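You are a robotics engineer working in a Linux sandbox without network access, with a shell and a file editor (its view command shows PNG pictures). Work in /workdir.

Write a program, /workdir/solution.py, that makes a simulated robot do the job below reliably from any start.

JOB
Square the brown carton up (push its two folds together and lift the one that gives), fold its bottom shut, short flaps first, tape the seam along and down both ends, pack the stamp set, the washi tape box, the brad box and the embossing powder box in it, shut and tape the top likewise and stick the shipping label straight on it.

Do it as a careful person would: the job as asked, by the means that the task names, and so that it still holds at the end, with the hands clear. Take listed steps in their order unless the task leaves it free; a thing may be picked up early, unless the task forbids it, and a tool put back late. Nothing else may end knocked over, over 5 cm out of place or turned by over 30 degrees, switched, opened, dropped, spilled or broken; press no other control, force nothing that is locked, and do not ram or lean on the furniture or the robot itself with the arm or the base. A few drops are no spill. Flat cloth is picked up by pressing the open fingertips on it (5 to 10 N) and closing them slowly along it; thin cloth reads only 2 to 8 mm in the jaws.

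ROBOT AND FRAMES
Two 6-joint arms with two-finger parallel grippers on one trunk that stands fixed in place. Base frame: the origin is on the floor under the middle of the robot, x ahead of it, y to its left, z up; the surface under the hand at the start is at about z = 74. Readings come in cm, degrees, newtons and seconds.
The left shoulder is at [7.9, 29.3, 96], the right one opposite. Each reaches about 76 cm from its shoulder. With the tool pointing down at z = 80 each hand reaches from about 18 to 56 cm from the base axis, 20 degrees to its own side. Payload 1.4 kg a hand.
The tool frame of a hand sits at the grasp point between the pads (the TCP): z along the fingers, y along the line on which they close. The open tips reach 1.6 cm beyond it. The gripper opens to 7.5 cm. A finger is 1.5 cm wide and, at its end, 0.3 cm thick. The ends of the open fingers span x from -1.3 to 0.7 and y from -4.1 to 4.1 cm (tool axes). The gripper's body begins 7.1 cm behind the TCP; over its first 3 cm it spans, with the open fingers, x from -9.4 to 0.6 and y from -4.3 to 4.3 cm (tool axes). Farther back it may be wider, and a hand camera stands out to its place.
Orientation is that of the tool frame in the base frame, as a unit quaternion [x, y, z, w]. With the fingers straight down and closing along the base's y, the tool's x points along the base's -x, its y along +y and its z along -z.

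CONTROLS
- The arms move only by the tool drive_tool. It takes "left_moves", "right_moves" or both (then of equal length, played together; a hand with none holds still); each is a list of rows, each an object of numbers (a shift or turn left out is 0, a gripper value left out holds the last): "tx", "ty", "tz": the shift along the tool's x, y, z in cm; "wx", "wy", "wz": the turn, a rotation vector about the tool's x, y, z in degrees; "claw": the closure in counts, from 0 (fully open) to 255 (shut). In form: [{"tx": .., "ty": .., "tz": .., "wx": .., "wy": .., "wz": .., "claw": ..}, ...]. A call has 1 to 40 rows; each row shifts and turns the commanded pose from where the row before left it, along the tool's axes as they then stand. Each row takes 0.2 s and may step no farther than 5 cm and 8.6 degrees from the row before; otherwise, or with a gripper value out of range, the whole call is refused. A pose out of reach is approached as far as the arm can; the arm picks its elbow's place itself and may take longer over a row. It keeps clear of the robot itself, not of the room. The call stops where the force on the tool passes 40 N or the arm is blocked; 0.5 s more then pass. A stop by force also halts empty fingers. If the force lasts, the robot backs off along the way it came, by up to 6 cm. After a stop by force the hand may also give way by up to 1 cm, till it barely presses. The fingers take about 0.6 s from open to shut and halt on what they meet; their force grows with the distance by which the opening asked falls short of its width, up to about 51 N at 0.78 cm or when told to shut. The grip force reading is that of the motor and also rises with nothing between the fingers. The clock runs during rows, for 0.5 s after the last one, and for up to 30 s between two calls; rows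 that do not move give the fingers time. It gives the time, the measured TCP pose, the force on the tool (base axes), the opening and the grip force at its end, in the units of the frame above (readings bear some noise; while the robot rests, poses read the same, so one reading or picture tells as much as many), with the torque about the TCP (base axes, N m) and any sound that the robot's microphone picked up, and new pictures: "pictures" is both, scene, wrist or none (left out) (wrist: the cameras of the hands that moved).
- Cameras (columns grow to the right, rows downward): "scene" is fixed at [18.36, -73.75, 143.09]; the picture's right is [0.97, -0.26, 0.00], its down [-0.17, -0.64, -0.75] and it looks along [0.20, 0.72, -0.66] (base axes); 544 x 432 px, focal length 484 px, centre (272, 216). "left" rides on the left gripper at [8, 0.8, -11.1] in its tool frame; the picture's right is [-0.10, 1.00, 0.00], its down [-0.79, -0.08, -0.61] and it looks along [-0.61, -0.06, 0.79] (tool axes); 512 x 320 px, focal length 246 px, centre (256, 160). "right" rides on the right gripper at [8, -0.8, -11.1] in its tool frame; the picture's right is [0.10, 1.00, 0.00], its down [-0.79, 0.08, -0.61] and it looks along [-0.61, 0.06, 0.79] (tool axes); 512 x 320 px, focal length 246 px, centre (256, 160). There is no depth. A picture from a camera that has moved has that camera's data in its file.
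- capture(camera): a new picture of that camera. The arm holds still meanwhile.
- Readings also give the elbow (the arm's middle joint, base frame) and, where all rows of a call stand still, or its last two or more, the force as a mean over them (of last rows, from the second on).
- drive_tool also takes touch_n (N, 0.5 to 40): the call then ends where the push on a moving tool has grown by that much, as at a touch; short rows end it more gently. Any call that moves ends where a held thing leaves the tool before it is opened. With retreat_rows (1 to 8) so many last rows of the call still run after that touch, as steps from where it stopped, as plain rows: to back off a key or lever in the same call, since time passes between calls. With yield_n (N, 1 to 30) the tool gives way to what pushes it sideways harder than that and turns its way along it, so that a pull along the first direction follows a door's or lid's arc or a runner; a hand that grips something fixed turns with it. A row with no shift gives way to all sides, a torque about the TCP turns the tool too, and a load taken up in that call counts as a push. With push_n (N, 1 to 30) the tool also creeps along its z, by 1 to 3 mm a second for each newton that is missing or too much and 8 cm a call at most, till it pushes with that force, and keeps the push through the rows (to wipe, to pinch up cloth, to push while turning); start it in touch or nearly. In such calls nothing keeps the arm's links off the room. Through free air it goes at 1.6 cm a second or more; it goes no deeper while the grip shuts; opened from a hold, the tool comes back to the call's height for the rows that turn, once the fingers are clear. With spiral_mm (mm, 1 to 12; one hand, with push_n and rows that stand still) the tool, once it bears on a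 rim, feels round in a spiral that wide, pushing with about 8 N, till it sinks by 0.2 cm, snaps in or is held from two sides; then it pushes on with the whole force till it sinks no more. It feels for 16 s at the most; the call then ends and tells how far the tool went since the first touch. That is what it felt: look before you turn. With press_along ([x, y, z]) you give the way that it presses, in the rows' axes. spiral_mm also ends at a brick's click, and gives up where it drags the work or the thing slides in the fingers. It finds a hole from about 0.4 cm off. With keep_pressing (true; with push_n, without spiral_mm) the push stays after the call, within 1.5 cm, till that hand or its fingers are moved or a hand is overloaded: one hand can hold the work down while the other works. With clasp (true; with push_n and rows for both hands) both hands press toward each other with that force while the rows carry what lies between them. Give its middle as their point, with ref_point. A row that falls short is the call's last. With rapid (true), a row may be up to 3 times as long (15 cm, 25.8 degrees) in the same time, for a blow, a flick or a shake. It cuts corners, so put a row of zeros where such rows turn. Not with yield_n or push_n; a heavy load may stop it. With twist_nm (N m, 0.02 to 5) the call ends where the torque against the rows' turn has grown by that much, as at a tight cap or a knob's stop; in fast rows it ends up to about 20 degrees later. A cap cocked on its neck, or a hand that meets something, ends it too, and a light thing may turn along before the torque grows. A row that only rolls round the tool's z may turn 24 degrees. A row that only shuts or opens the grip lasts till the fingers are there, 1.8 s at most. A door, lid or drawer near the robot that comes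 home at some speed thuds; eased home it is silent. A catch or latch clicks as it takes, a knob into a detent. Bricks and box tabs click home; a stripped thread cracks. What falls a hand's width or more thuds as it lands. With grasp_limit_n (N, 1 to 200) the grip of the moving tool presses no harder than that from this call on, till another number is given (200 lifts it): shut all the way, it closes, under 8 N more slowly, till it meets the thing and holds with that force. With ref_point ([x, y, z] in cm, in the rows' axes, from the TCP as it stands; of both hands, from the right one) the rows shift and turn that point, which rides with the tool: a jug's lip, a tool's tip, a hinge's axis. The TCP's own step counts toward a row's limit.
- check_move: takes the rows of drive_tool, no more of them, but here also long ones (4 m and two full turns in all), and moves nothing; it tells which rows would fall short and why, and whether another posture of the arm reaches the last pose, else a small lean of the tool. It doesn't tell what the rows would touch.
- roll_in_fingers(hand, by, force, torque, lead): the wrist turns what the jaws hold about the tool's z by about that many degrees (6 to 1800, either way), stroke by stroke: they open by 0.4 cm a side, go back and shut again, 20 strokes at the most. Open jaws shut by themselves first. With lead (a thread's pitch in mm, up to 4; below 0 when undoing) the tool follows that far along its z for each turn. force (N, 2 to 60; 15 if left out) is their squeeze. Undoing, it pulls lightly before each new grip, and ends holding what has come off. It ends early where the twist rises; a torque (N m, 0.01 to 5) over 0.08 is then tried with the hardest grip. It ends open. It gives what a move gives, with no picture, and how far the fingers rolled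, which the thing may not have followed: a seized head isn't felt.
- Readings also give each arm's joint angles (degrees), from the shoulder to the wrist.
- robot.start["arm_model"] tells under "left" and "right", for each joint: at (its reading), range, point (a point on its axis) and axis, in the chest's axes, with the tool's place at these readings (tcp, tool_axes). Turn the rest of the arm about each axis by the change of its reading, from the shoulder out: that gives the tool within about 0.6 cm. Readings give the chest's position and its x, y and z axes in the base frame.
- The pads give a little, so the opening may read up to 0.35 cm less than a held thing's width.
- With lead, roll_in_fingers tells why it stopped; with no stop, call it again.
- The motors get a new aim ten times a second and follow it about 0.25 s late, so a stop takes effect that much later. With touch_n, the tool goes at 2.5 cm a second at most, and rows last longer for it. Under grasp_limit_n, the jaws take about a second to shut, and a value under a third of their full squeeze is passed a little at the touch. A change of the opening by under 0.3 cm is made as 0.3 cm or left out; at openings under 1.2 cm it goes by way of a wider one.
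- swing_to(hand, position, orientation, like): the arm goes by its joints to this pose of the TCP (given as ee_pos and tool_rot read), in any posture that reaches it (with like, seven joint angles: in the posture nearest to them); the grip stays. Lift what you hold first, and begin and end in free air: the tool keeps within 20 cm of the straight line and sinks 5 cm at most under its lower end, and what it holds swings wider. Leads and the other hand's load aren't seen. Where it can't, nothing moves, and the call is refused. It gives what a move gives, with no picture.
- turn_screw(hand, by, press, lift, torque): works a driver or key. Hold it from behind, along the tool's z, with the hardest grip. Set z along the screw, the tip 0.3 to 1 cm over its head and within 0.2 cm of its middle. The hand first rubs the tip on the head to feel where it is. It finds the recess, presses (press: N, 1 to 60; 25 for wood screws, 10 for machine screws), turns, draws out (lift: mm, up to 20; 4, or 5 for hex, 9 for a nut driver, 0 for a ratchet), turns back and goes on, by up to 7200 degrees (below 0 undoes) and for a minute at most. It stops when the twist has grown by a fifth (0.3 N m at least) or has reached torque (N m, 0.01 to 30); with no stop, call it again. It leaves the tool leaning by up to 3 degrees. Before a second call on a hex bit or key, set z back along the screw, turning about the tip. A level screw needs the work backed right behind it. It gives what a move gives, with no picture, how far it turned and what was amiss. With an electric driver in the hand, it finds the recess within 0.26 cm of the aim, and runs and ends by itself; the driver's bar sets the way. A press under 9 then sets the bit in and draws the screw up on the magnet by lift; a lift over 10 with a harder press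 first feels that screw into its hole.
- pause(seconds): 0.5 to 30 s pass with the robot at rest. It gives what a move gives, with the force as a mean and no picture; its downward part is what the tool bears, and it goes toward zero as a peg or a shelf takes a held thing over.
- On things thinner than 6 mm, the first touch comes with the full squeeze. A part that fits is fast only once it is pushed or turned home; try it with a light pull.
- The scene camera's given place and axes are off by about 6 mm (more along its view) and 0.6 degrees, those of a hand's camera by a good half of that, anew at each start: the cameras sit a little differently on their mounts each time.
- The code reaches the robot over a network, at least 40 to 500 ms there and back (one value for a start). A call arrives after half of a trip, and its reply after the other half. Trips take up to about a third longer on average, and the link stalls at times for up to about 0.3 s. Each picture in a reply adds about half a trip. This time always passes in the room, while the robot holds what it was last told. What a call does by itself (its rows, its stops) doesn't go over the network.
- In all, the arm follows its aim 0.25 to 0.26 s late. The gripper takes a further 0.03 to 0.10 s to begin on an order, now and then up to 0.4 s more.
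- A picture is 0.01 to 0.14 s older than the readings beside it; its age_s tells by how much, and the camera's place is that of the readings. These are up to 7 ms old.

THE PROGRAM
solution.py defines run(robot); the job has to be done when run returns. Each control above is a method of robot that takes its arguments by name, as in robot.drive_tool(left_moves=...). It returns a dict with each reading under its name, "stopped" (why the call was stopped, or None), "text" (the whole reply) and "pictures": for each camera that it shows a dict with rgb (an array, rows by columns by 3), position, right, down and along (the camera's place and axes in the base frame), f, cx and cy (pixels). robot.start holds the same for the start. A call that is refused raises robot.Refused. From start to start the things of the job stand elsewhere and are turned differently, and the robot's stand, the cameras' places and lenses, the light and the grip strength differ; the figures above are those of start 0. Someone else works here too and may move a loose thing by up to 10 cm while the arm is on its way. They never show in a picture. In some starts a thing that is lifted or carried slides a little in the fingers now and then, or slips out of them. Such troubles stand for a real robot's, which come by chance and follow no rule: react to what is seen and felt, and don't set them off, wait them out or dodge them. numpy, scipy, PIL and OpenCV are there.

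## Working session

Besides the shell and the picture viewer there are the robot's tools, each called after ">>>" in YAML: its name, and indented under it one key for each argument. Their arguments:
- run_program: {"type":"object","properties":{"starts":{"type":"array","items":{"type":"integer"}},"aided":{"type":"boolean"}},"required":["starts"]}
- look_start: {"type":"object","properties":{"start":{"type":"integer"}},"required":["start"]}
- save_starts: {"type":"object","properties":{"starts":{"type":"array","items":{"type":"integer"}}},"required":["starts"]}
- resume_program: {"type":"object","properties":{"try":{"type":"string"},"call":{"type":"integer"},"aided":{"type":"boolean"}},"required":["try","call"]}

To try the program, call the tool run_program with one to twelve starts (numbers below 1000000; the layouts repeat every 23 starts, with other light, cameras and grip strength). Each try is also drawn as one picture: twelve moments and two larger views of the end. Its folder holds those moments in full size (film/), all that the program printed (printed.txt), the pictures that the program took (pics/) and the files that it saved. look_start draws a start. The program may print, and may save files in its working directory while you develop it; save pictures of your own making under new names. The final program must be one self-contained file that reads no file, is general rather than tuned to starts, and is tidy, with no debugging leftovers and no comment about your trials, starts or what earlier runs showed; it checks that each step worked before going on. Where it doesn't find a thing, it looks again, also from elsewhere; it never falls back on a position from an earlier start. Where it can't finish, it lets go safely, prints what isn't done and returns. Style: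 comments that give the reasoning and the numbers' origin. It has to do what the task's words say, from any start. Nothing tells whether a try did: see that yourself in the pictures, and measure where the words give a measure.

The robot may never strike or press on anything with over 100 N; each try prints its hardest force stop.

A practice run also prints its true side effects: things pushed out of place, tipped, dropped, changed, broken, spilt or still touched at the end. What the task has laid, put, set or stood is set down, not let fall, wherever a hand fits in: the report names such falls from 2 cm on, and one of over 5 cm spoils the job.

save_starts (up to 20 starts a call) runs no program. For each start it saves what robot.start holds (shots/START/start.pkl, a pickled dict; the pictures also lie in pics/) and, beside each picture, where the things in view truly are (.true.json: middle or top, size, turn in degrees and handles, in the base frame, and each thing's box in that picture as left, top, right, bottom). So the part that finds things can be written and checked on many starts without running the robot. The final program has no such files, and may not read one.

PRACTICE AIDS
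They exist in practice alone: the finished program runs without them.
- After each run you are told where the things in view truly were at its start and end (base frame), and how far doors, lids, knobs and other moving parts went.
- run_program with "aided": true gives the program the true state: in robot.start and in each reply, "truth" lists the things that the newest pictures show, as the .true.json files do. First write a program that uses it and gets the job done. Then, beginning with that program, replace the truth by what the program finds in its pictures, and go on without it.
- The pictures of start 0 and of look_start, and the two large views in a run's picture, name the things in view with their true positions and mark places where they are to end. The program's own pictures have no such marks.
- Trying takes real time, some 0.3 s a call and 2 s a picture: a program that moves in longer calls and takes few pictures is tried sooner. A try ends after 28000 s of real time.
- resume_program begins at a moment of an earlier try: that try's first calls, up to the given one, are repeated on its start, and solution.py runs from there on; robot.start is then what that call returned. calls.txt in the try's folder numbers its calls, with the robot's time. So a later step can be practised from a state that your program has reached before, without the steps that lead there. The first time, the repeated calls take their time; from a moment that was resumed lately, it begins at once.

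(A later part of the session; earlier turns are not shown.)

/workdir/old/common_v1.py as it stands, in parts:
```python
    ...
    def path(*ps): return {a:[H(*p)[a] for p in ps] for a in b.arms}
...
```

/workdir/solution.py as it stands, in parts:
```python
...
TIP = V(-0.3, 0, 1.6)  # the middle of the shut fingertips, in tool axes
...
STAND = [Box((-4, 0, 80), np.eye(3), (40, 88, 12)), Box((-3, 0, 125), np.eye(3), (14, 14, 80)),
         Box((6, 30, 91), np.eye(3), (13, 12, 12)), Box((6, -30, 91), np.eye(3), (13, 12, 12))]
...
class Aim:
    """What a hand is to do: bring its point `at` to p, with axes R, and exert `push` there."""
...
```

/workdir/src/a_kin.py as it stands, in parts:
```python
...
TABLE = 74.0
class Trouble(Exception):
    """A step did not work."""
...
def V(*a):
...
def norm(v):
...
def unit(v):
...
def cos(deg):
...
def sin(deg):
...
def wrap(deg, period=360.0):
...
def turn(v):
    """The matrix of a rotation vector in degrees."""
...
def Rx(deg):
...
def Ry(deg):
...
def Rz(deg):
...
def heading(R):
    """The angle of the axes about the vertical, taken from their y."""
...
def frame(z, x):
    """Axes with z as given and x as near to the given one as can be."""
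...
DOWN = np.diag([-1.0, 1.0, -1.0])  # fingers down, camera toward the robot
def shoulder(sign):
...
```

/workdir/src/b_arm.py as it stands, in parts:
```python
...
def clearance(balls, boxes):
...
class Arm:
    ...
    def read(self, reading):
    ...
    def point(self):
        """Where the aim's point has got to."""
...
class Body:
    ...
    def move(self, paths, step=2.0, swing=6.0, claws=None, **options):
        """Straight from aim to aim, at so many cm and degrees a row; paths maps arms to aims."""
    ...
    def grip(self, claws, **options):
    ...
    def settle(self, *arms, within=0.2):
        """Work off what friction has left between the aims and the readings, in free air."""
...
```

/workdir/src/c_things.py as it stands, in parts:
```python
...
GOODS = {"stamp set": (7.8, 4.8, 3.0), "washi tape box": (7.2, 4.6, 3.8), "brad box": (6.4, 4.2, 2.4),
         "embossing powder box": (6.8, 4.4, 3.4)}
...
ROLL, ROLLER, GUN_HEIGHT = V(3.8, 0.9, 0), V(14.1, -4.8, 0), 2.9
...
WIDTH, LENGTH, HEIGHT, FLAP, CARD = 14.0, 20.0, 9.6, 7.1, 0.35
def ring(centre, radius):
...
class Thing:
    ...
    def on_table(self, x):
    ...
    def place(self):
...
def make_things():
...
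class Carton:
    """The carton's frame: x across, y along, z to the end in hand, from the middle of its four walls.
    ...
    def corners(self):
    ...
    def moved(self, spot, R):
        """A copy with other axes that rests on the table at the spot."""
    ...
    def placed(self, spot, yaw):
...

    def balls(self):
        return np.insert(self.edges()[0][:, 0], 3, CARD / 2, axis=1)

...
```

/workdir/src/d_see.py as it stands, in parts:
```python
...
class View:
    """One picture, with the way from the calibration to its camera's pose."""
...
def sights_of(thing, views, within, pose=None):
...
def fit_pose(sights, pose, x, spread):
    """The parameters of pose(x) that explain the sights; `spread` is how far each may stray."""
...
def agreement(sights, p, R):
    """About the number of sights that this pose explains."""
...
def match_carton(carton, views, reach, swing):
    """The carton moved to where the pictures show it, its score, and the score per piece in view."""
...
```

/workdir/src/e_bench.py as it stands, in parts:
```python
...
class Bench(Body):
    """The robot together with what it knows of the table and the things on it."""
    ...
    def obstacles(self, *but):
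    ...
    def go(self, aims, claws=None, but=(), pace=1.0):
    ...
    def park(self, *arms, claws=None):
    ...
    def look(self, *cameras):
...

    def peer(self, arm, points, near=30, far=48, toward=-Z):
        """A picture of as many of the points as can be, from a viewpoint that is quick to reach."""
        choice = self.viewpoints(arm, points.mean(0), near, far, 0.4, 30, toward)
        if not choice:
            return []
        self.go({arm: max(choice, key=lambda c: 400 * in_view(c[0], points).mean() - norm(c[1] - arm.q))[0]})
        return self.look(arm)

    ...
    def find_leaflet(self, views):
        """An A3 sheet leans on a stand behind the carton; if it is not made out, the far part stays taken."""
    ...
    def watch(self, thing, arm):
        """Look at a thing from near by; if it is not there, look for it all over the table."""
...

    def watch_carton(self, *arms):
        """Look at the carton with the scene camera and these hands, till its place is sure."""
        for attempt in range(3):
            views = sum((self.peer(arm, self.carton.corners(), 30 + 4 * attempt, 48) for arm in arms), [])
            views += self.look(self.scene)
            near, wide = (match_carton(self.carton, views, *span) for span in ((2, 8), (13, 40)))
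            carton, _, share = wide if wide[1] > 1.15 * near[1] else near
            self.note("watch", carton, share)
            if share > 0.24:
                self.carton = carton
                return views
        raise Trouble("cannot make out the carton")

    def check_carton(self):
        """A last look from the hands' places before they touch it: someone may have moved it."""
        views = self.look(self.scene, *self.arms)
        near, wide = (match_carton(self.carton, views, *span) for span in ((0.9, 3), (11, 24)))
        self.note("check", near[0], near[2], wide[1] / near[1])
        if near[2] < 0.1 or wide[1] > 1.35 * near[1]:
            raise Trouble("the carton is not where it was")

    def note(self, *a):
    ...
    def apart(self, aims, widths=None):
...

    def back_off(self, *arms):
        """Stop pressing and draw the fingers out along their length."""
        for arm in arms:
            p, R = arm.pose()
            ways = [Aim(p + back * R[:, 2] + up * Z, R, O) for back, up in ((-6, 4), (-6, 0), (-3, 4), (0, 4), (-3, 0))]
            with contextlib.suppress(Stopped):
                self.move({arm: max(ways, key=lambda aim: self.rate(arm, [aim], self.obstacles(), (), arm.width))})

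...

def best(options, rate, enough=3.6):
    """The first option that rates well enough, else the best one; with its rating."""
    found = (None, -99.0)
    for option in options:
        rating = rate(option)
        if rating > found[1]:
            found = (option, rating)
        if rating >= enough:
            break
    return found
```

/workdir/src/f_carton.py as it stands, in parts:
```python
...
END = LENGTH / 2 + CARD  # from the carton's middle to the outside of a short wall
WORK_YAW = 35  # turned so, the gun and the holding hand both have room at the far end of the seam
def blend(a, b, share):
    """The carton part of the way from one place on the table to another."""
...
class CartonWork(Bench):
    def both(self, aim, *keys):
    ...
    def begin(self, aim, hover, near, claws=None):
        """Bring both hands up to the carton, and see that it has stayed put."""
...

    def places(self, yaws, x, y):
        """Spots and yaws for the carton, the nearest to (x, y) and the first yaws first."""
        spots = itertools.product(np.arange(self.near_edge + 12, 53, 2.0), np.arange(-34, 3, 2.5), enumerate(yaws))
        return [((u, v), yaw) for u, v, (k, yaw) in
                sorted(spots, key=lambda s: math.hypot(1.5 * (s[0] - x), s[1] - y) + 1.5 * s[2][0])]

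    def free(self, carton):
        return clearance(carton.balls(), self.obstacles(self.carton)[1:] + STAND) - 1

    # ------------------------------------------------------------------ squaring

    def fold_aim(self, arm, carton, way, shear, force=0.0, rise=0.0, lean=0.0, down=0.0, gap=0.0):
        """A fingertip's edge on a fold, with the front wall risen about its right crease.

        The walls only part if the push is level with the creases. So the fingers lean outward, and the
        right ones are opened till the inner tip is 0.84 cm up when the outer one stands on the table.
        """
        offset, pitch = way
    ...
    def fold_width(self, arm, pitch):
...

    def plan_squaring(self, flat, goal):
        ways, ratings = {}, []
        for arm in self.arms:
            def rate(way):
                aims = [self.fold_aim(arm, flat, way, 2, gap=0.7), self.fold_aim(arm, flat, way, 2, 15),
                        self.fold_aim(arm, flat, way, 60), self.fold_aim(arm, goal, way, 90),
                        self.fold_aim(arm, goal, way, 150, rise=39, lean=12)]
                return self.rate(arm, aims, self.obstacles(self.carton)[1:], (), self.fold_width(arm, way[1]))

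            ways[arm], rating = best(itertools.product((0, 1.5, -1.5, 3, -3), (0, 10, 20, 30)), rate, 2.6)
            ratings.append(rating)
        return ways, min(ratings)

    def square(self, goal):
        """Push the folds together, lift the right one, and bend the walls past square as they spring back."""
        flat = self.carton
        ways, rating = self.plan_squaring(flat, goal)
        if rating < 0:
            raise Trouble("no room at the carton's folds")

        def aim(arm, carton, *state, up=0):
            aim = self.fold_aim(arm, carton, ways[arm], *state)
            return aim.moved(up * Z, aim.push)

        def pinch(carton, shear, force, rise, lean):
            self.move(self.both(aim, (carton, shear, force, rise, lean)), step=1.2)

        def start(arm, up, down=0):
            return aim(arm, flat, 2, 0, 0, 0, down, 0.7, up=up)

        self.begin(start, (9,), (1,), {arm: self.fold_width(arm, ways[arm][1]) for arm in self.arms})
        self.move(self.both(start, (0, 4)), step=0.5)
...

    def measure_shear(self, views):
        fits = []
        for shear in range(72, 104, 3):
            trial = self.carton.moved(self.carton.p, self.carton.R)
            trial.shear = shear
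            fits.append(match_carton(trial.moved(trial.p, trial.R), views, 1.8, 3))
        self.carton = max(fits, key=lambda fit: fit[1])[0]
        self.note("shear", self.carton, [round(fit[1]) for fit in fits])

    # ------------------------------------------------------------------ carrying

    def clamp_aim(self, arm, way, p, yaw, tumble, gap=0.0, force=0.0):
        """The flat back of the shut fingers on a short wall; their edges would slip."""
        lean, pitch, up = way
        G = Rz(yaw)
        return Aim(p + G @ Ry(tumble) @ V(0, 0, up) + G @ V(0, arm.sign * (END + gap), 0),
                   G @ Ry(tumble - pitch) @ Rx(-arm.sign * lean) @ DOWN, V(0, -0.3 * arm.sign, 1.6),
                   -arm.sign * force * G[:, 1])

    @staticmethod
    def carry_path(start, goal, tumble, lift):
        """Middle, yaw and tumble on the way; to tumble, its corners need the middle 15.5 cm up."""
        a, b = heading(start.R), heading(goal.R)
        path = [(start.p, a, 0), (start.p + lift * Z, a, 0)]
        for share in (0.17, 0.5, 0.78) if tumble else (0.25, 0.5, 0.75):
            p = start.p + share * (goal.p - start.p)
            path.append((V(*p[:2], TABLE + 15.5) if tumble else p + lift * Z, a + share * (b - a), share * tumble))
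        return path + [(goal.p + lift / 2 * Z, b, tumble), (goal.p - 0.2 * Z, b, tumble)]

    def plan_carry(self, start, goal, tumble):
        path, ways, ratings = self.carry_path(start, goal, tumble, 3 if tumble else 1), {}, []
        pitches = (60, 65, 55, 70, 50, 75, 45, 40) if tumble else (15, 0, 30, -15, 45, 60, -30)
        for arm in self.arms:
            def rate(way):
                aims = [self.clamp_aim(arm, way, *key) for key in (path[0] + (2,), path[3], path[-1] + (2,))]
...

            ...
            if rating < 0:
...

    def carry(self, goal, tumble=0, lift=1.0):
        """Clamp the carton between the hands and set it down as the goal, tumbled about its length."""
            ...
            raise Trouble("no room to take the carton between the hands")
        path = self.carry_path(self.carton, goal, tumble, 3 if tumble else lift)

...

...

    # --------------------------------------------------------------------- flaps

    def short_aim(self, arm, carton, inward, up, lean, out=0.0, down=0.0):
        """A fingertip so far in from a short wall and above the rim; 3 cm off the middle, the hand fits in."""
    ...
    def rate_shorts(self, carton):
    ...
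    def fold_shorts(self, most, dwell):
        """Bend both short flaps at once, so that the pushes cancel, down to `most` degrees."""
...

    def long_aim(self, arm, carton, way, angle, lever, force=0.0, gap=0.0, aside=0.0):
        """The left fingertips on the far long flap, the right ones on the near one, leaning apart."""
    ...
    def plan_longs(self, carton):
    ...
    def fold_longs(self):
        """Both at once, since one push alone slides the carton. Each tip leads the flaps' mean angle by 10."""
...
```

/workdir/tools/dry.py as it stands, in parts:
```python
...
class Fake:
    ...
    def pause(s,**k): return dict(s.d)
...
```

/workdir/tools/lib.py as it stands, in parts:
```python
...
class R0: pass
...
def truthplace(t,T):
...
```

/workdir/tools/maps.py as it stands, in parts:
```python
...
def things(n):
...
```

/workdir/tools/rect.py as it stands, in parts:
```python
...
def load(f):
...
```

View /workdir/v/maps.png

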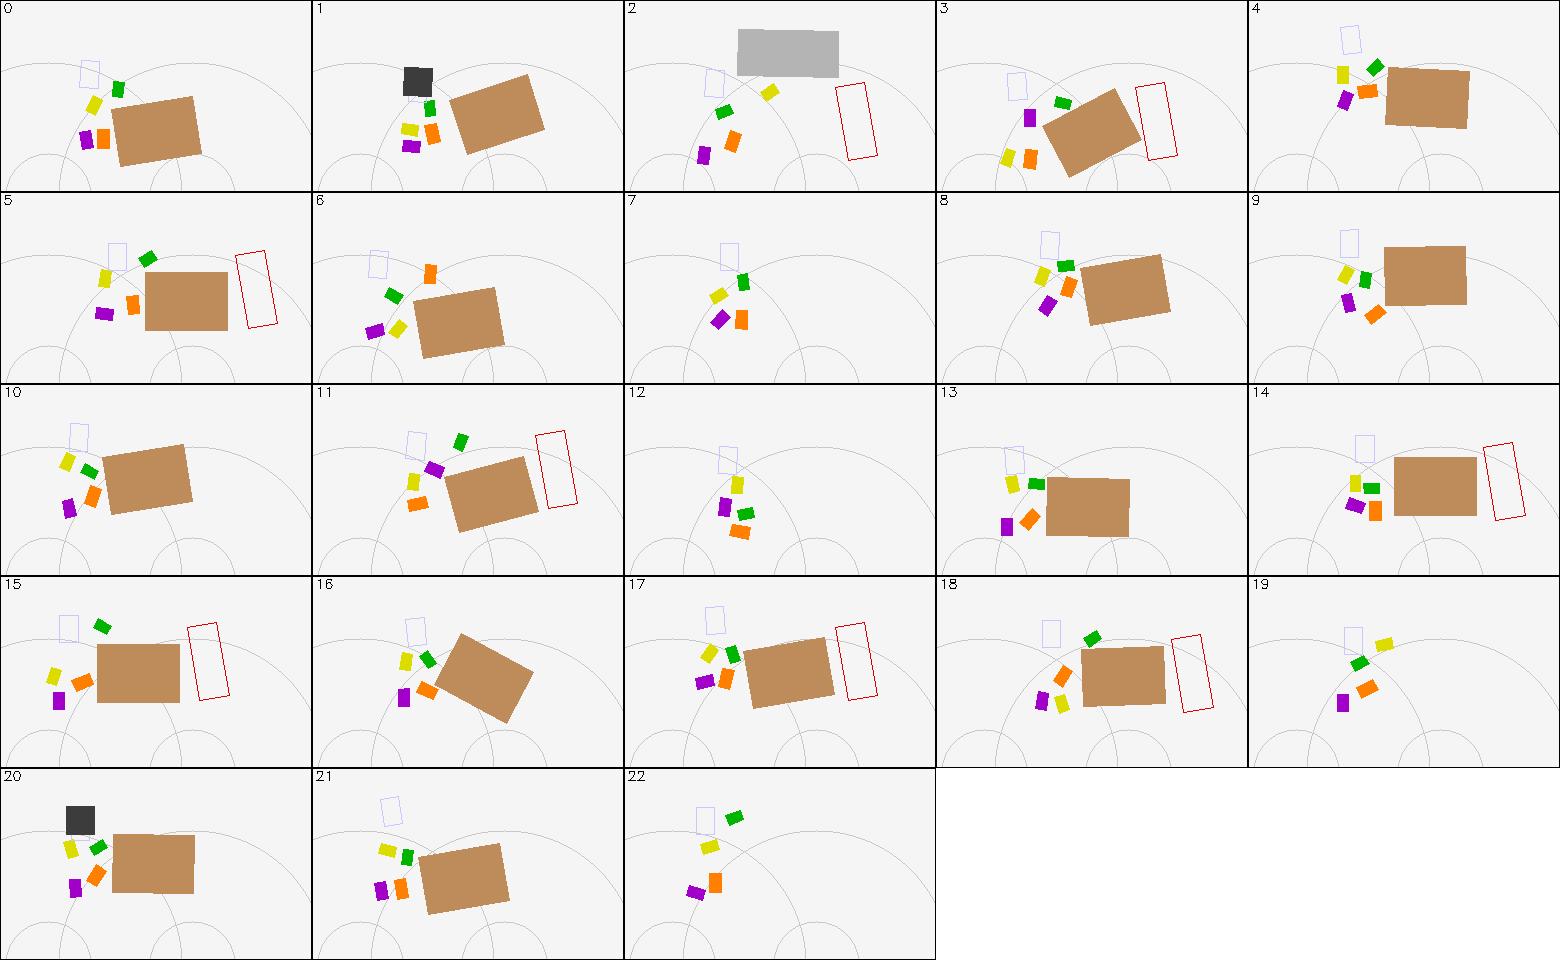

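```bash
cd /workdir && python - <<'E'
s=open('src/e_bench.py').read()
s=s.replace('''        if near[2] < 0.1 or wide[1] > 1.35 * near[1]:
''','''        if wide[2] > 0.2 and wide[1] > 1.35 * near[1]:
''')
s=s.replace('''    def watch_carton(self''','''    def confirm(self, thing, arm):
        """A last look with the hand that is about to take it, which also cancels that hand's own error."""
        sights = sights_of(thing, self.look(arm), 2)
        x = fit_pose(sights, thing.on_table, thing.place(), V(1, 1, 4))
        self.note("confirm", thing, x - thing.place(), agreement(sights, *thing.on_table(x)))
        if agreement(sights, *thing.on_table(x)) < 0.25:
            raise Trouble("the %s is not where it was" % thing.name)
        thing.p, thing.R = thing.on_table(x)

    def watch_carton(self''')
s=s.replace('''    def back_off(self''','''    def seize(self, arm, thing, aim, opening, width):
        """Grip a thing that is so wide; aim(place) is where the hand goes for it."""
        self.go({arm: backed(aim(thing.place()), 10)}, {arm: opening})
        self.confirm(thing, arm)
        self.move({arm: backed(aim(thing.place()), 3)})
        self.settle(arm)
        self.move({arm: aim(thing.place())}, step=1)
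        self.settle(arm)
        self.grip({arm: 0})
        self.note("seize", thing, arm.width, arm.point() - arm.aim.p)
        if not width - 0.7 < arm.width < width + 0.5:
            self.let_go(arm, opening)
            raise Trouble("missed the " + thing.name)

    def let_go(self, arm, opening):
        arm.load, arm.cargo = None, arm.cargo[:0]
        self.grip({arm: opening})
        self.move({arm: backed(arm.aim, 6)})

    def back_off(self''')
s=s.replace('''def best(options''','''def backed(aim, by):
    """The aim drawn back along the fingers."""
    return aim.moved(-by * aim.R[:, 2])


@contextlib.contextmanager
def as_if_holding(arm, cargo):
    before, arm.cargo = arm.cargo, cargo
    yield
    arm.cargo = before


def best(options''')
open('src/e_bench.py','w').write(s)

s=open('src/f_carton.py').read()
a=s.index('    def places('); b=s.index('    # ------------------------------------------------------------------ squaring')
s=s[:a]+'''    def places(self, carton, yaws, near):
        """The carton at each free place on the table, those near the given spot and of the first yaws first."""
        def cost(place):
            return math.hypot(1.3 * (place[0] - near[0]), place[1] - near[1]) + 1.5 * yaws.index(place[2])

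        boxes = self.obstacles(self.carton)[1:] + STAND
        shapes = {yaw: carton.placed(O, yaw).balls() for yaw in yaws}
        for x, y, yaw in sorted(itertools.product(np.arange(28, 56, 2.0), np.arange(-36, 4, 2.0), yaws), key=cost):
            balls = shapes[yaw] + (x, y, 0, 0)
            if balls[:, 0].min() > self.near_edge - 4.5 and clearance(balls, boxes) > 1.2:
                yield carton.placed((x, y), yaw)

'''+s[b:]
a=s.index('    def plan_squaring('); b=s.index('    def measure_shear')
s=s[:a]+'''    def plan_folds(self, carton, states):
        """For each hand, where along its fold it has room in these states of the carton."""
        ways, ratings = {}, []
        for arm in self.arms:
            def rate(way):
                aims = [self.fold_aim(arm, carton, way, *state) for state in states]
                return self.rate(arm, aims + [backed(aims[0], 7)], self.obstacles(self.carton)[1:], (),
                                 self.fold_width(arm, way[1]))

            ways[arm], rating = best(itertools.product((0, 1.5, -1.5, 3, -3), (0, 10, 20, 30)), rate, 2.6)
            ratings.append(rating)
        return ways, min(ratings)

    def plan_squaring(self, carton):
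        shear = carton.shear
        states = [(shear, 0, 0, 0, 0, 0.7), (shear, 15 if shear < 20 else 2), (90,), (125, 0, 24, 12), (156, 0, 43, 12)]
        return self.plan_folds(carton, states)

    def drag_aim(self, arm, flat, way, force=0.0):
        along, pitch = way
        p = V(*flat.p[:2], TABLE + 1.1) + Rz(heading(flat.R)) @ V(along, 11 * arm.sign, 0)
        out = Rz(math.degrees(math.atan2(*(p - shoulder(arm.sign))[1::-1])))
        return Aim(p, out @ Ry(-pitch) @ DOWN, TIP, -force * Z)

    def drag(self, goal):
        """Pull the flat carton along under two fingertips, which grip it better than the table does."""
        flat, ways = self.carton, {}
        for arm in self.arms:
            ways[arm], rating = best(itertools.product((0, -3, -8), (10, 25, 40, 55)), lambda way: self.rate(
                arm, [self.drag_aim(arm, place, way).moved(up * Z) for place in (flat, goal) for up in (0.5, 7)],
                self.obstacles(self.carton)[1:]), 3)

        def aim(arm, share, up, force=0):
            aim = self.drag_aim(arm, blend(flat, goal, share), ways[arm], force)
            return aim.moved(up * Z, aim.push)

        self.begin(aim, (0, 7), (0, 1.5))
        self.move(self.both(aim, (0, 0), (0, 0, 3.5)), step=0.7)
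        self.move(self.both(aim, (0.5, 0, 3.5), (1.1, 0, 3.5), (1, 0)), step=0.8)
        self.carton = goal
        self.move(self.both(aim, (1, 7)))

    def square_up(self):
        """Open the carton, from a place where both hands have room, till it stands square by itself."""
        for _ in range(7):
            self.measure_shear(self.watch_carton(*self.arms))
            if self.carton.shear > 80:
                return
            if self.carton.shear < 20 and self.plan_squaring(self.carton)[1] < 1:
                spots = self.places(self.carton, (0, -10, 10, -20), V(38, -18))
                goal, rating = best(itertools.islice(spots, 60), lambda flat: self.plan_squaring(flat)[1], 2.2)
                if rating > self.plan_squaring(self.carton)[1] + 0.5:
                    self.drag(goal)
                    continue
            self.square()
        raise Trouble("the carton does not stay square")

    def square(self):
        """Push the folds together, lift the right one, and bend the walls past square as they spring back."""
        carton = self.carton
        ways, rating = self.plan_squaring(carton)
        if rating < -0.5:
            raise Trouble("no room at the carton's folds")

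        def aim(arm, *state, up=0):
            aim = self.fold_aim(arm, carton, ways[arm], *state)
            return aim.moved(up * Z, aim.push)

        def start(arm, up, down=0):
            return aim(arm, carton.shear, 0, 0, 0, down, 0.7, up=up)

        self.begin(start, (8,), (1,), {arm: self.fold_width(arm, ways[arm][1]) for arm in self.arms})
        self.move(self.both(start, (0, 4)), step=0.5)
        self.note("touch", *[arm.point() - arm.aim.p for arm in self.arms])
        if carton.shear < 20:
            self.move(self.both(aim, (2, 5, 0, 0, 4), (2, 15, 0, 0, 4)), step=0.4)
            self.move(self.both(aim, (12, 15, 0, 0, 4)), step=0.5)
            self.note("lift", *[arm.point() - arm.aim.p for arm in self.arms])
            if norm(self.left.point() - self.right.point()) < norm(self.left.aim.p - self.right.aim.p) - 2.5:
                raise Trouble("a fingertip slipped off the fold")
        # The toggle needs less and less force as it opens.
        rising = [(shear, force, 0, 0, 3) for shear, force in ((20, 12), (30, 9), (45, 6), (60, 4), (72, 2))]
        self.move(self.both(aim, *[s for s in rising if s[0] > carton.shear], (88, 2, 2, 12)), step=1.2)
        self.note("up", *[arm.point() - arm.aim.p for arm in self.arms])
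        # The creases keep about 0.6 of their greatest bend, and more the longer it lasts.
        self.move(self.both(aim, *[(s, 1.5, 2 + 0.6 * (s - 88), 12) for s in np.linspace(100, 156, 5)]), step=1.2)
        self.note("over", *[arm.point() - arm.aim.p for arm in self.arms])
        self.robot.pause(seconds=8)
        self.move(self.both(aim, *[(s, 1, 2 + 0.6 * (s - 100), 12) for s in np.linspace(144, 100, 4)],
                            (92, 0, 0, 12), (84, 0, 0, 12, 0, 1.2)), step=1.2)
        self.carton = carton.sheared(87)
        self.move({arm: arm.aim.moved(carton.R @ V(5, 3 * arm.sign, 0)) for arm in self.arms})

'''+s[b:]
a=s.index('    def measure_shear'); b=s.index('    # ------------------------------------------------------------------ carrying')
s=s[:a]+'''    def measure_shear(self, views):
        shears = range(72, 104, 3) if self.carton.shear > 70 else (2,)
        fits = [match_carton(self.carton.sheared(shear), views, 1.8, 3) for shear in shears]
        self.carton = max(fits, key=lambda fit: fit[1])[0]
        self.note("shear", self.carton, [round(fit[1]) for fit in fits])

'''+s[b:]
s=s.replace('''        path, ways, ratings = self.carry_path(start, goal, tumble, 3 if tumble else 1), {}, []
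''','''        path, ways, ratings = self.carry_path(start, goal, tumble), {}, []
''').replace('''def carry_path(start, goal, tumble, lift):''','def carry_path(start, goal, tumble):').replace('''        a, b = heading(start.R), heading(goal.R)
''','''        a, b, lift = heading(start.R), heading(goal.R), 3 if tumble else 1
''').replace('tumble=0, lift=1.0):','tumble=0):').replace('goal, tumble, 3 if tumble else lift)','goal, tumble)')
s=s.replace('''            if rating < 0:
                break
        return ways, min(ratings)
''','''            if rating < 0:
                return ways, rating
        shape = start.balls()
        shape[:, :3] = (shape[:, :3] - start.p) @ Rz(path[0][1])
        swept = np.vstack([np.c_[p + shape[:, :3] @ (Rz(yaw) @ Ry(over)).T, shape[:, 3]] for p, yaw, over in path[2:-1]])
        return ways, min(*ratings, 3 * clearance(swept, self.obstacles(self.carton)[1:] + STAND))
''')
a=s.index('    @staticmethod\n    def tumbled'); b=s.index('    # --------------------------------------------------------------------- flaps')
s=s[:a]+'''    def bring(self, rate, yaws, near):
        """Have the carton at a place that rates well for what comes next."""
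        for _ in range(3):
            here = rate(self.carton)
            if here > 1:
                return

            def worth(goal):
                rating = rate(goal)
                return min(rating, self.plan_carry(self.carton, goal, 0)[1] + 1) if rating > max(here, 0) else rating

            goal, rating = best(itertools.islice(self.places(self.carton, yaws, near), 250), worth, 2)
            self.note("bring", here, goal, rating)
            if rating < max(here + 0.5, 0):
                break
            self.carry(goal)
            self.watch_carton(*self.arms)
        if rate(self.carton) < -0.3:
            raise Trouble("no place for the carton where the hands have room")

    def plan_tumble(self, carton, tries):
        goals = self.places(carton.moved(O, carton.R @ Ry(90)), (round(heading(carton.R)), -5), carton.p)
        return best(itertools.islice(goals, tries), lambda goal: self.plan_carry(carton, goal, 90)[1], 2)

    def tumble(self):
        """A quarter turn about its length, the upper side away from the robot."""
        self.bring(lambda carton: self.plan_tumble(carton, 2)[1], (-5, -15, 5), V(40, -14))
        self.carry(self.plan_tumble(self.carton, 12)[0], 90)
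        self.watch_carton(*self.arms)

'''+s[b:]
s=s.replace('''    def long_aim(''','''    def spread_shorts(self):
        """The hand with its camera is longer than the carton, so the short flaps have to lean out."""
        def aim(arm, *key):
            return self.short_aim(arm, self.carton, *key)

        self.begin(aim, (2.5, 11, 12), (2.5, 8.5, 12))
        arc = [(0.5 * cos(a) - 5.4 * sin(a), 5.4 * cos(a) + 0.5 * sin(a) - 0.4, 5, 1.5 * cos(a), 1.5 * sin(a))
               for a in (0, 25, 50, 70)]
        self.move(self.both(aim, (2.5, 5, 5), *arc), step=1)
        self.move(self.both(aim, (-2.5, 5, 5), (0, 8, 10), (0, 11, 12)), step=1.5)
        self.carton.flaps[0, 1::2] = -35

    def long_aim(''')
open('src/f_carton.py','w').write(s)

s=open('src/c_things.py').read()
s=s.replace('''    def balls(self):
        return np.insert(self.edges''','''    def sheared(self, shear):
        """A copy that lies on the same wall, opened to another angle."""
        shift = WIDTH / 2 * (cos(self.shear) - cos(shear)) * self.R[:, 1]
        return Carton(O, self.R, shear).moved(self.p + shift, self.R)

    def balls(self):
        return np.insert(self.edges''')
open('src/c_things.py','w').write(s)
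E
cat > src/g_tape.py <<'E'


# ---------------------------------------------------------------------- taping

# The gun's handle is taken with the camera over the roll: only so can the wrist turn it nose down.
GRIP, HOLD, HANDLE_WIDTH = V(-5.8, -1.7, -0.4), Ry(-20) @ np.diag([1.0, -1.0, -1.0]), 2.1
GUN_LOAD = (4.5, HOLD.T @ (V(2.5, 0, 0) - GRIP))
GUN_BALLS = np.array([(*p, 2.8) for p in ring(ROLL, 2.3)[::3]] + [(x, -1.8, 0, 1.7) for x in range(-14, -2, 3)]
                     + [(*p, z, 1.3) for p in (ROLLER[:2], (12.5, -2.8), (10.5, -3.5)) for z in (-1.6, 0, 1.6)])
GUN_BALLS[:, :3] = (GUN_BALLS[:, :3] - GRIP) @ HOLD
NOSE_DOWN = frame(-X, -Z)  # the gun's axes in the carton's
# The roller's way: y, z over the rim, the gun's lean, and the push along y and downward. The roller's radius
# is 1.2. On the far wall the gun has to lean by over 50 degrees, or its blade meets the rim and cuts.
WALL, TOP = END + 1.2, CARD + 1.2
NEAR_END = [(-WALL, -6, 20, 4, 0), (-WALL, -3, 20, 4, -1), (-WALL, 0, 20, 3, -1), (0.35 - WALL, 1.2, 20, 2, 2),
            (-END, TOP, 20, 1, 4), (-8.5, TOP, 15, 1, 5), (-3.5, TOP, 5, 1, 5)]
FAR_END = [(3, TOP, -10, 1, 5), (8, TOP, -28, 1, 5), (END, TOP, -38, 0.5, 4.5), (WALL - 0.35, 1.2, -43, -2, 3),
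           (WALL, 0, -52, -3.5, 1.5), (WALL, -3, -55, -4, 1), (WALL, -6, -55, -4, 1)]
CUT = [(WALL, -6, -55), (WALL + 1.5, -5.5, -45), (WALL + 4.5, -4, -35), (WALL + 4, 5, -25)]


class TapeWork(CartonWork):
    def __init__(self, robot):
        super().__init__(robot)
        self.gun_home = None
        self.nose, self.hold = HOLD.T @ (ROLLER - GRIP), HOLD

    # ------------------------------------------------------- the gun on the table

    def slide_aim(self, place, way):
        back, pitch = way
        p, G = self.gun.on_table(place)
        return Aim(p + G @ V(-back, *GRIP[1:]), G @ Ry(-pitch) @ DOWN, O)

    def plan_slide(self, start, goal):
        def rate(way):
            aims = [self.slide_aim(place, way) for place in (start, goal)]
            return self.rate(self.right, aims + [backed(aim, 10) for aim in aims], self.obstacles(self.gun)[1:], (), 5)

        return best(itertools.product((7.5, 10, 12.5), (0, 15, -10, 30)), rate, 3)

    def slide_gun(self, goal):
        arm, start = self.right, self.gun.place()
        way, rating = self.plan_slide(start, goal)
        if rating < -0.5:
            raise Trouble("the tape gun is out of reach")
        self.seize(arm, self.gun, lambda place: self.slide_aim(place, way), 5.5, HANDLE_WIDTH)
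        self.move({arm: [self.slide_aim(start + share * (goal - start), way) for share in (0.33, 0.67, 1)]}, 1, 3)
        self.settle(arm, within=0.6)
        self.gun.p, self.gun.R = self.gun.on_table(goal)
        self.let_go(arm, 5)
        self.watch(self.gun, arm)

    def lift_aims(self, place, tip):
        """The gun would sag in the jaws if lifted flat, so it is first tipped up on the rim of its roll."""
        p, G = self.gun.on_table(place)
        rim = ROLL + V(0, 4.9, -2.8)
        aims = [Aim(p + G @ rim, G @ Rx(-angle) @ HOLD, HOLD.T @ (rim - GRIP)) for angle in (0, tip)]
        return aims + [aims[1].moved(9 * Z)]

    def plan_lift(self, place):
        def rate(tip):
            aims = self.lift_aims(place, tip)
            rating = self.rate(self.right, aims + [backed(aims[0], 10)], self.obstacles(self.gun)[1:], (), 5)
            return rating - (60 - tip) / 40

        return best((60, 45, 30), rate, 2.5)

    def stage_gun(self):
        """Slide it aside, out of the carton's way, and turn it till the wrist can take it."""
        self.watch(self.gun, self.right)
        start = self.gun.place()
        if self.gun_home is None:
            self.gun_home = start
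        roll = self.gun.on_table(self.gun_home)[0] + Rz(self.gun_home[2]) @ ROLL
        boxes, trial = self.obstacles(self.gun)[1:] + STAND, make_things()["tape gun"]

        def rate(place):
            trial.p, trial.R = trial.on_table(place)
            balls = np.c_[trial.p + (GUN_BALLS[:, :3] @ HOLD.T + GRIP) @ trial.R.T, GUN_BALLS[:, 3]]
            rating = min(self.plan_lift(place)[1], 1 + clearance(balls, boxes))
            return min(rating, self.plan_slide(start, place)[1], self.plan_slide(self.gun_home, place)[1]) \
                if rating > 0 else rating

        # The table is only known to reach as far as the handle lay, 6 cm beyond the roll's middle.
        options = sorted(itertools.product(range(0, -17, -4), (-6, -3, 0, 3), range(10, 71, 5)),
                         key=lambda o: -o[0] / 2 + 2 * o[1] + o[2] / 5)
        places = [V(*(roll + V(dx, dy, 0) - Rz(self.gun_home[2] + a) @ ROLL)[:2], self.gun_home[2] + a)
                  for dx, dy, a in options if roll[0] + dx > self.near_edge + 3]
        goal, rating = best(places, rate, 2.6)
        self.note("stage", start, goal, rating)
        if rating < 0:
            raise Trouble("no place from which to take the tape gun")
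        self.slide_gun(goal)

    def restore_gun(self):
        for _ in range(3):
            self.watch(self.gun, self.right)
            off = self.gun.place() - self.gun_home
            if norm(off[:2]) < 2 and abs(wrap(off[2])) < 10:
                return
            self.slide_gun(self.gun.place() - V(*off[:2], wrap(off[2])))
        raise Trouble("the tape gun is not back in its place")

    def take_gun(self):
        arm = self.right
        self.watch(self.gun, arm)
        if self.plan_lift(self.gun.place())[1] < 0.5:
            self.stage_gun()
        tip = self.plan_lift(self.gun.place())[0]
        self.seize(arm, self.gun, lambda place: self.lift_aims(place, tip)[0], 5.5, HANDLE_WIDTH)
        _, tipped, up = self.lift_aims(self.gun.place(), tip)
        self.move({arm: tipped}, swing=4)
        arm.load, arm.cargo = GUN_LOAD, GUN_BALLS
        self.gun_rest, self.gun.p = self.gun.place(), None
        self.move({arm: up}, step=1.5)

    def lay_gun_down(self):
        arm = self.right
        flat, tipped, up = self.lift_aims(self.gun_rest, self.plan_lift(self.gun_rest)[0])
        self.go({arm: up}, pace=0.7)
        self.move({arm: tipped}, step=1)
        arm.load = None
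        self.move({arm: flat}, swing=4)
        self.gun.p, self.gun.R = self.gun.on_table(self.gun_rest)
        self.let_go(arm, 5.5)

    # -------------------------------------------------------- the gun in the hand

    def measure_gun(self):
        """Show it to the left hand's camera: it may have slid or turned in the jaws."""
        arm = self.right

        def show(way):
            x, y, z, yaw = way
            return Aim(V(x, y, z), Rz(yaw) @ NOSE_DOWN @ HOLD, HOLD.T @ (ROLL - GRIP))

        way, _ = best(itertools.product((44, 48, 40), (-34, -40), (96, 100), (-40, -25)),
                      lambda way: self.rate(arm, [show(way)], self.obstacles()))
        self.go({arm: show(way)}, pace=0.7)
        p, R = arm.pose()

        def pose(x):
            G = R @ HOLD.T @ turn(x[3:])
            return p + R @ HOLD.T @ x[:3] - G @ GRIP, G

        x, views = np.zeros(6), self.look(self.scene)
        hub = pose(x)[0] + pose(x)[1] @ ROLL
        for side in (V(0.7, 0.2, -1), V(-0.1, 0.9, -0.7), V(-0.6, 0.6, -1)):
            views += self.peer(self.left, hub[None], 24, 36, unit(pose(x)[1] @ side), 0.12)
        for within in (5, 1.5):
            sights = sights_of(self.gun, views, within, pose(x))
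            x = fit_pose(sights, pose, np.zeros(6), V(1.5, 0.3, 0.6, 1, 10, 1))
        centre, G = pose(x)
        self.note("gun", centre, G, x, agreement(sights, centre, G), len(sights))
        if agreement(sights, centre, G) < 1 or abs(x[4]) > 15:
            raise Trouble("the tape gun does not sit well in the hand")
        self.nose, self.hold = R.T @ (centre + G @ ROLLER - p), G.T @ R

    def gun_aim(self, carton, y, z, lean, along=0.0, down=0.0):
        G = carton.R
        return Aim(carton.p + G @ V(0, y, HEIGHT / 2 + z), G @ Rx(lean) @ NOSE_DOWN @ self.hold, self.nose,
                   G @ V(0, along, -down))

    @staticmethod
    def press_aim(carton, way, up=0.0, force=0.0):
        """The left fingertips on the top, at x and y, the hand swung, laid over and rolled so far."""
        x, y, swing, lean, roll = way
        return Aim(carton.p + carton.R @ V(x, y, HEIGHT / 2 + CARD + up),
                   carton.R @ Rz(-swing) @ Rx(-lean) @ Rz(-roll) @ DOWN,
                   V(0.6, 0, 1.6) if roll > 45 else V(-0.3, 0.3, 1.6), -force * Z)

    def plan_taping(self, carton):
        """The left hand first holds both flaps ahead of the gun, then the far one beside the gun's way."""
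        shut = carton.moved(carton.p, carton.R)
        shut.flaps[0] = 90
        boxes, left, right = self.obstacles(self.carton), self.left, self.right
        near = [self.gun_aim(shut, *key) for key in ((-WALL - 2.5, -6, 20), NEAR_END[0], NEAR_END[-1])]
        far = [near[-1]] + [self.gun_aim(shut, *key) for key in FAR_END[1::2] + FAR_END[-1:] + CUT[2:]]
        with as_if_holding(right, GUN_BALLS):
            ratings = [self.rate(right, near + far[1:], boxes, (), HANDLE_WIDTH)]
            if ratings[0] < 0:
                return None, ratings[0]

            def rate(way, guns, width, force):
                aims = [self.press_aim(shut, way, *key) for key in ((0,), (0, force), (6.5 if width else 3,))]
                rating = self.rate(left, aims, boxes, shut.boxes(), width)
                widths = {left: width / 2, right: HANDLE_WIDTH}
                return min(rating, *(2 * self.apart({left: aims[0], right: gun}, widths) - 1 for gun in guns)) \
                    if rating > 0 else rating

            ahead = best([(0, 6, 0, lean, 90) for lean in (40, 48, 32, 56)], lambda way: rate(way, near, 7, 14), 2.5)
            beside = best([(5.6, y, swing, lean, roll) for y in (6, 8.5) for lean in (77, 68, 55) for roll in (90, 15)
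                           for swing in (40, 50, 30, 20)], lambda way: rate(way, far, 0, 8), 2)
        return (ahead[0], beside[0]), min(*ratings, ahead[1], beside[1])

    def tape(self):
        """One strip: up the near end, along the seam, down the far end."""
        left, right = self.arms
        self.take_gun()
        self.measure_gun()
        self.go({right: self.gun_aim(self.carton, -WALL - 9, 4, 20)}, pace=0.7)
        self.watch_carton(left)
        carton = self.carton
        ways, rating = self.plan_taping(carton)
        if rating < -0.5:
            raise Trouble("no room for the tape gun")
        ahead, beside = ways

        def press(way, *keys):
            self.move({left: [self.press_aim(carton, way, *key) for key in keys]}, step=0.8)
            self.note("press", carton.R.T @ (left.point() - left.aim.p))

        def roll(keys):
            for key in keys:
                self.move({right: self.gun_aim(carton, *key)}, step=0.5, swing=3)
                self.note("roll", key, carton.R.T @ (right.point() - right.aim.p))

        self.go({left: self.press_aim(carton, ahead, 8)}, {left: 7})
        self.check_carton()
        press(ahead, (6.5,), (3, 3), (0, 9), (0, 14))
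        self.grip({left: 3.5})
        carton.flaps[0] = 90
        self.move({right: self.gun_aim(carton, -WALL - 2.5, -6, 20)})
        self.settle(right)
        roll([(-WALL, -6, 20)] + NEAR_END)
        press(ahead, (0,), (4,))
        self.go({left: self.press_aim(carton, beside, 3)}, {left: 0})
        press(beside, (0,), (0, 8))
        roll(FAR_END + CUT)
        press(beside, (0,), (3,))
        self.park(left)
        self.lay_gun_down()
E
cat > src/h_pack.py <<'E'


# --------------------------------------------------------------------- packing

# For each box: its place in the carton, and the grip (pitch, and how far off its middle) with which the hand
# fits in. The low ones go under the near short flap and the far end stays empty, so both flaps can bend deep.
SLOTS = dict(zip(GOODS, (((2.8, -5.3), (10, 2)), ((-2.9, 1.2), (0, -1)), ((-3.1, -5.9), (18, 0)), ((2.9, 2.6), (-2, -2)))))
SIDE_TILT = 12  # the hand leans to the middle, clear of the long flaps


class PackWork(TapeWork):
    @staticmethod
    def box_aim(thing, p, R, way):
        """The fingers 1.9 cm deep on the box's long sides; the jaws straighten a box that lies askew in them."""
        pitch, along, turned = way
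        I = R @ Rz(turned)
        return Aim(p + R @ V(along * np.sign(cos(turned)), 0, thing.height - 0.3), I @ Ry(pitch) @ DOWN, O)

    def rate_grip(self, arm, thing, place, way):
        aim = self.box_aim(thing, *thing.on_table(place), way)
        return self.rate(arm, [aim, backed(aim, 3), backed(aim, 10), aim.moved(7 * Z)], self.obstacles(thing)[1:], (), 6.8)

    def slot_aims(self, carton, thing):
        """From above the flaps down to the floor."""
        (x, y), grip = SLOTS[thing.name]
        length, width, height = thing.solids[0][1]
        z = CARD - HEIGHT / 2 + height / 2 * cos(SIDE_TILT) + width / 2 * sin(SIDE_TILT)
        R = carton.R @ Ry(-np.sign(x) * SIDE_TILT) @ Rz(90)
        return [self.box_aim(thing, carton.p + carton.R @ V(x * across, y * along, z + up), R, (*grip, 0))
                for across, along, up in ((0.7, 0.7, 17.5), (0.8, 0.85, 9), (1, 1, 3), (1, 1, 0))]

    def rate_packing(self, carton):
        aims = [aim for name in GOODS for aim in self.slot_aims(carton, self.things[name])[::3]]
        return min(self.rate(self.right, aims, self.obstacles(self.carton), (), 5), self.rate_shorts(carton))

    def pick(self, arm, thing, way):
        self.seize(arm, thing, lambda place: self.box_aim(thing, *thing.on_table(place), way), 6.8, thing.solids[0][1][1])
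        p, R = arm.aim.pose()
        arm.cargo = np.c_[(thing.boxes()[0].corners() - p) @ R, np.full(8, 0.3)]
        self.move({arm: arm.aim.moved(7 * Z)})

    def plan_direct(self, thing, place):
        ways = [(*SLOTS[thing.name][1], turned) for turned in (0, 180)]
        return best(ways, lambda way: self.rate_grip(self.right, thing, place, way), 3)

    def relay(self, thing):
        """Set a box down where the right hand can take it the way it has to go in."""
        start, boxes = thing.place(), self.obstacles(thing)[1:] + STAND
        spots = [V(x, y, TABLE + 2) for x in np.arange(self.near_edge + 1, 58, 2.5) for y in np.arange(-44, start[1] + 12, 2.5)]
        spots = [p for p in spots if clearance(V(*p, 6)[None], boxes) > 0]
        spots.sort(key=lambda p: norm(p[:2] - start[:2]))
        goals = [place for p in spots for place in (V(*p[:2], yaw) for yaw in range(-90, 90, 30))
                 if self.plan_direct(thing, place)[1] > 2]
        grips = [(arm, (-pitch, 0, turned + skew)) for skew in (0, 20, -20) for pitch in (0, 15, 30, -15, 45, -30, 60)
                 for turned in (0, 180) for arm in self.arms]
        grips = [(arm, way, self.rate_grip(arm, thing, start, way) - abs(wrap(way[2], 180)) / 25) for arm, way in grips]
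        grips = sorted((g for g in grips if g[2] > -0.5), key=lambda g: -min(g[2], 2.5))[:8]

        def rate(option):
            (arm, way, rating), goal, turned = option
            return min(rating + 1, self.rate_grip(arm, thing, goal, (way[0], 0, turned)))

        option, rating = best(itertools.product(grips, goals, (0, 180)), rate, 2.2)
        self.note("relay", thing, start, len(goals), len(grips), option and (option[0][0].side, option[0][1:], option[1:]), rating)
        if rating < 0:
            raise Trouble("the %s is out of reach" % thing.name)
        (arm, way, _), goal, turned = option
        self.pick(arm, thing, way)
        down = self.box_aim(thing, *thing.on_table(goal), (way[0], 0, turned))
        self.go({arm: down.moved(7 * Z)}, but=[thing])
        self.move({arm: down.moved(1.5 * Z)})
        self.settle(arm)
        self.move({arm: down.moved(-0.3 * Z)}, step=0.6)
        thing.p, thing.R = thing.on_table(goal)
        self.let_go(arm, 6.5)
        if arm is self.left:
            self.park(arm)

    def pack(self, thing):
        arm = self.right
        for _ in range(3):
            self.watch(thing, min(self.arms, key=lambda a: norm(shoulder(a.sign) - thing.p)))
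            self.park(self.left)
            way, rating = self.plan_direct(thing, thing.place())
            if rating > 0.8:
                break
            self.relay(thing)
        else:
            raise Trouble("the right hand cannot take the " + thing.name)
        self.pick(arm, thing, way)
        self.go({arm: self.slot_aims(self.carton, thing)[0]}, but=[thing])
        self.check_carton()
        above, *inside = self.slot_aims(self.carton, thing)
        self.settle(arm)
        self.move({arm: inside}, step=1.2)
        self.note("slot", thing, self.carton.R.T @ (arm.point() - arm.aim.p))
        arm.cargo, thing.p = arm.cargo[:0], None
        self.grip({arm: arm.width + 1.1})
        self.move({arm: inside[-2::-1] + [above]}, step=1.5)

    # ------------------------------------------------------------------ labelling

    @staticmethod
    def label_aim(p, R, x, z, pitch):
        """The fingers one above the other, pointing along the label."""
        return Aim(p + R @ V(x, 0, z), R @ Ry(-pitch) @ Rz(-90) @ DOWN, O)

    def laying_aims(self, carton):
        """The label hangs from the fingers, so its far end lands first and the hand backs away as it sinks."""
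        top, R = carton.p + (HEIGHT / 2 + CARD) * Z, carton.R @ Rz(-90)
        return [self.label_aim(top, R, x, z, 55) for x, z in ((-2.5, 13), (-2.5, 9), (-3, 7), (-4, 5), (-5, 3), (-5.5, 1.6))]

    def dab_aim(self, carton, x, y, up=0.0, force=0.0):
        return Aim(carton.p + carton.R @ V(x, y, HEIGHT / 2 + CARD + up), carton.R @ Rx(25) @ Rz(-20) @ DOWN, TIP, -force * Z)

    def rate_labelling(self, carton):
        boxes, aims = self.obstacles(self.carton), self.laying_aims(carton)
        return min(self.rate(self.left, aims[::5] + [aims[-1].moved(4 * carton.R[:, 1])], boxes),
                   self.rate(self.right, [self.dab_aim(carton, *key) for key in ((0, -12, 6), (2.5, 4.5), (-2.5, -4.5))], boxes))

    def stick_label(self):
        left, right, label = self.left, self.right, self.label
        self.watch_carton(*self.arms)
        self.bring(self.rate_labelling, (WORK_YAW, 45, 25, 55), V(40, -12))
        self.watch(label, left)

        def pinch(back, up=0.0):
            R = label.R if label.R[0, 0] > 0 else label.R @ Rz(180)
            return self.label_aim(label.p, R, -5.7 - back, 0.4 + up, 62)

        self.go({left: pinch(7, 3.5)}, {left: 3})
        self.confirm(label, left)
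        self.move({left: pinch(3, 0.6)})
        self.settle(left)
        self.move({left: pinch(0)}, step=0.8)
        self.settle(left)
        self.grip({left: 0})
        self.note("pinch", left.width)
        self.move({left: [pinch(3, 1.5), pinch(8, 5), pinch(12, 12)]}, step=0.8)
        carton = self.carton
        aims = self.laying_aims(carton)
        left.cargo = np.array([(0, 0, z, 4) for z in (4, 8)], float)
        self.go({left: aims[0].moved(3 * Z), right: self.dab_aim(carton, 0, -14, 6)}, {right: 0}, pace=0.6)
        self.check_carton()
        left.cargo = left.cargo[:0]
        self.move({left: aims[0]})
        self.settle(left)
        self.move({left: aims[1:]}, step=0.7)
        self.move({right: [self.dab_aim(carton, 0, 0, 4), self.dab_aim(carton, 0, 0), self.dab_aim(carton, 0, 0, 0, 10)]}, step=1)
        self.grip({left: 1.2})
        self.move({left: [aims[-1].moved(4 * carton.R[:, 1]), aims[-1].moved(8 * carton.R[:, 1] + 5 * Z)]}, step=0.8)
        self.move({right: [self.dab_aim(carton, 0, 0), self.dab_aim(carton, 0, 0, 3)]})
        self.park(left)
        for x, y in ((0, 4.3), (2.3, 4.3), (2.3, -4.3), (-2.3, -4.3), (-2.3, 4.3)):
            self.move({right: [self.dab_aim(carton, x, y, *key) for key in ((3,), (0,), (0, 7), (0,), (3,))]}, step=1.5)
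        self.park(right)
E
cat > src/i_job.py <<'E'


# --------------------------------------------------------------------- the job


class Job(PackWork):
    def rate_shutting(self, carton):
        ratings = []
        for rate in (self.rate_shorts, lambda c: self.plan_longs(c)[1], lambda c: self.plan_taping(c)[1]):
            ratings.append(rate(carton))
            if ratings[-1] < 0:
                break
        return min(ratings)

    def shut(self, most):
        self.bring(self.rate_shutting, (WORK_YAW, 28, 42, 20), V(42, -16))
        self.fold_shorts(most, 20)
        self.watch_carton(*self.arms)
        self.fold_longs()

    def turn_over(self):
        self.tumble()
        self.tumble()
        self.carton.R = self.carton.R @ Ry(180)
        self.carton.flaps = self.carton.flaps[::-1, [2, 1, 0, 3]]

    def pack_all(self):
        self.bring(self.rate_packing, (WORK_YAW, 28, 42, 20), V(42, -16))
        self.spread_shorts()
        self.watch_carton(*self.arms)
        for name in GOODS:
            self.pack(self.things[name])

    def steps(self):
        return [("seen", self.survey), ("staged", self.stage_gun), ("square", self.square_up), ("up", self.tumble),
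                ("shut1", lambda: self.shut(155)), ("taped1", self.tape), ("over", self.turn_over),
                ("packed", self.pack_all), ("shut2", lambda: self.shut(142)), ("taped2", self.tape),
                ("restored", self.restore_gun), ("labelled", self.stick_label)]
E
python - <<'E'
s=open('/workdir/src/e_bench.py').read()
s=s.replace('''near=30, far=48, toward=-Z):''','near=30, far=48, toward=-Z, lean=0.4):').replace('near, far, 0.4, 30, toward)','near, far, lean, 30, toward)')
open('/workdir/src/e_bench.py','w').write(s)
E
cat > tools/layouts.py <<'E'
exec(open('/workdir/tools/lib.py').read())
out={}
for n in range(23):
    T={}
    for f in glob.glob(f'/workdir/shots/{n}/pics/*.true.json'):
        for t in json.load(open(f))['things']: T[t['name']]=t
    r=R0(); r.start=pickle.load(open(f'/workdir/shots/{n}/start.pkl','rb')); b=Bench(r)
    vs=[View(r.start['pictures'][c.side],c,b.arms) for c in (b.scene,*b.arms)]
    lab=T['shipping label']['centre']; dy=5*round((lab[1]-11.6)/5)
    if 'red tape gun' in T: dx=round(T['red tape gun']['centre'][0]-37.4); src='true'
    else:
        b.note=lambda *a: setattr(b,'leaf',a); b.fixtures=[None]; b.find_leaflet(vs[:1]); dx=5*round((b.leaf[1][0]-58.5)/5); src=(np.round(b.leaf[1][0],1),round(b.leaf[3],2))
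    w=T['brown carton back wall']; G=frame(Z,-V(*w['axis'])); G=G if G[0,0]>0 else G@Rz(180)
    out[n]=dict(dx=min(dx,15),dy=dy,flat=(V(*w['centre'])+7*G[:,1])[:2].tolist()+[heading(G)],things={k:truthplace(t,T).tolist() for k,t in b.things.items() if k!='tape gun'},leaf=56.5+min(dx,15))
    print(n,dx,dy,src,np.round(out[n]['flat']))
json.dump(out,open('/workdir/tools/layouts.json','w'))
E
python tools/layouts.py
```

```text
0 5 0 (np.float64(61.6), np.float64(0.61)) [ 33. -15.   9.]
1 0 -5 (np.float64(58.9), np.float64(0.55)) [ 40. -27.  18.]
2 0 0 true [ 32. -20.  22.]
3 0 5 true [ 32. -15.  27.]
4 15 -5 (np.float64(74.8), np.float64(0.62)) [ 47. -25.  -3.]
5 10 -10 true [ 42. -28.  -0.]
6 0 10 (np.float64(60.9), np.float64(0.53)) [ 34. -11.  10.]
7 10 -5 (np.float64(68.0), np.float64(0.57)) [ 38. -25.   3.]
8 15 -10 (np.float64(73.9), np.float64(0.65)) [ 47. -29.  10.]
9 10 -5 (np.float64(70.9), np.float64(0.61)) [ 53. -24.   2.]
10 10 5 (np.float64(69.3), np.float64(0.57)) [ 48. -11.   9.]
11 15 -5 true [ 42. -25.  15.]
12 5 -5 (np.float64(61.3), np.float64(0.67)) [ 40. -24. -10.]
13 5 5 (np.float64(62.1), np.float64(0.75)) [ 37. -13.  -1.]
14 10 -10 true [ 45. -28.  -0.]
15 15 10 true [48. -8. -0.]
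16 5 -5 (np.float64(65.0), np.float64(0.67)) [ 45. -22. -28.]
17 15 0 true [ 47. -19.  10.]
18 10 -10 true [ 46. -28.   2.]
19 10 -5 (np.float64(67.7), np.float64(0.69)) [ 42. -23.  -0.]
20 10 5 (np.float64(70.8), np.float64(0.67)) [ 48. -14.  -1.]
21 10 5 (np.float64(70.2), np.float64(0.56)) [ 42. -13.  10.]
22 15 5 (np.float64(72.2), np.float64(0.65)) [ 48. -13.  -0.]
```

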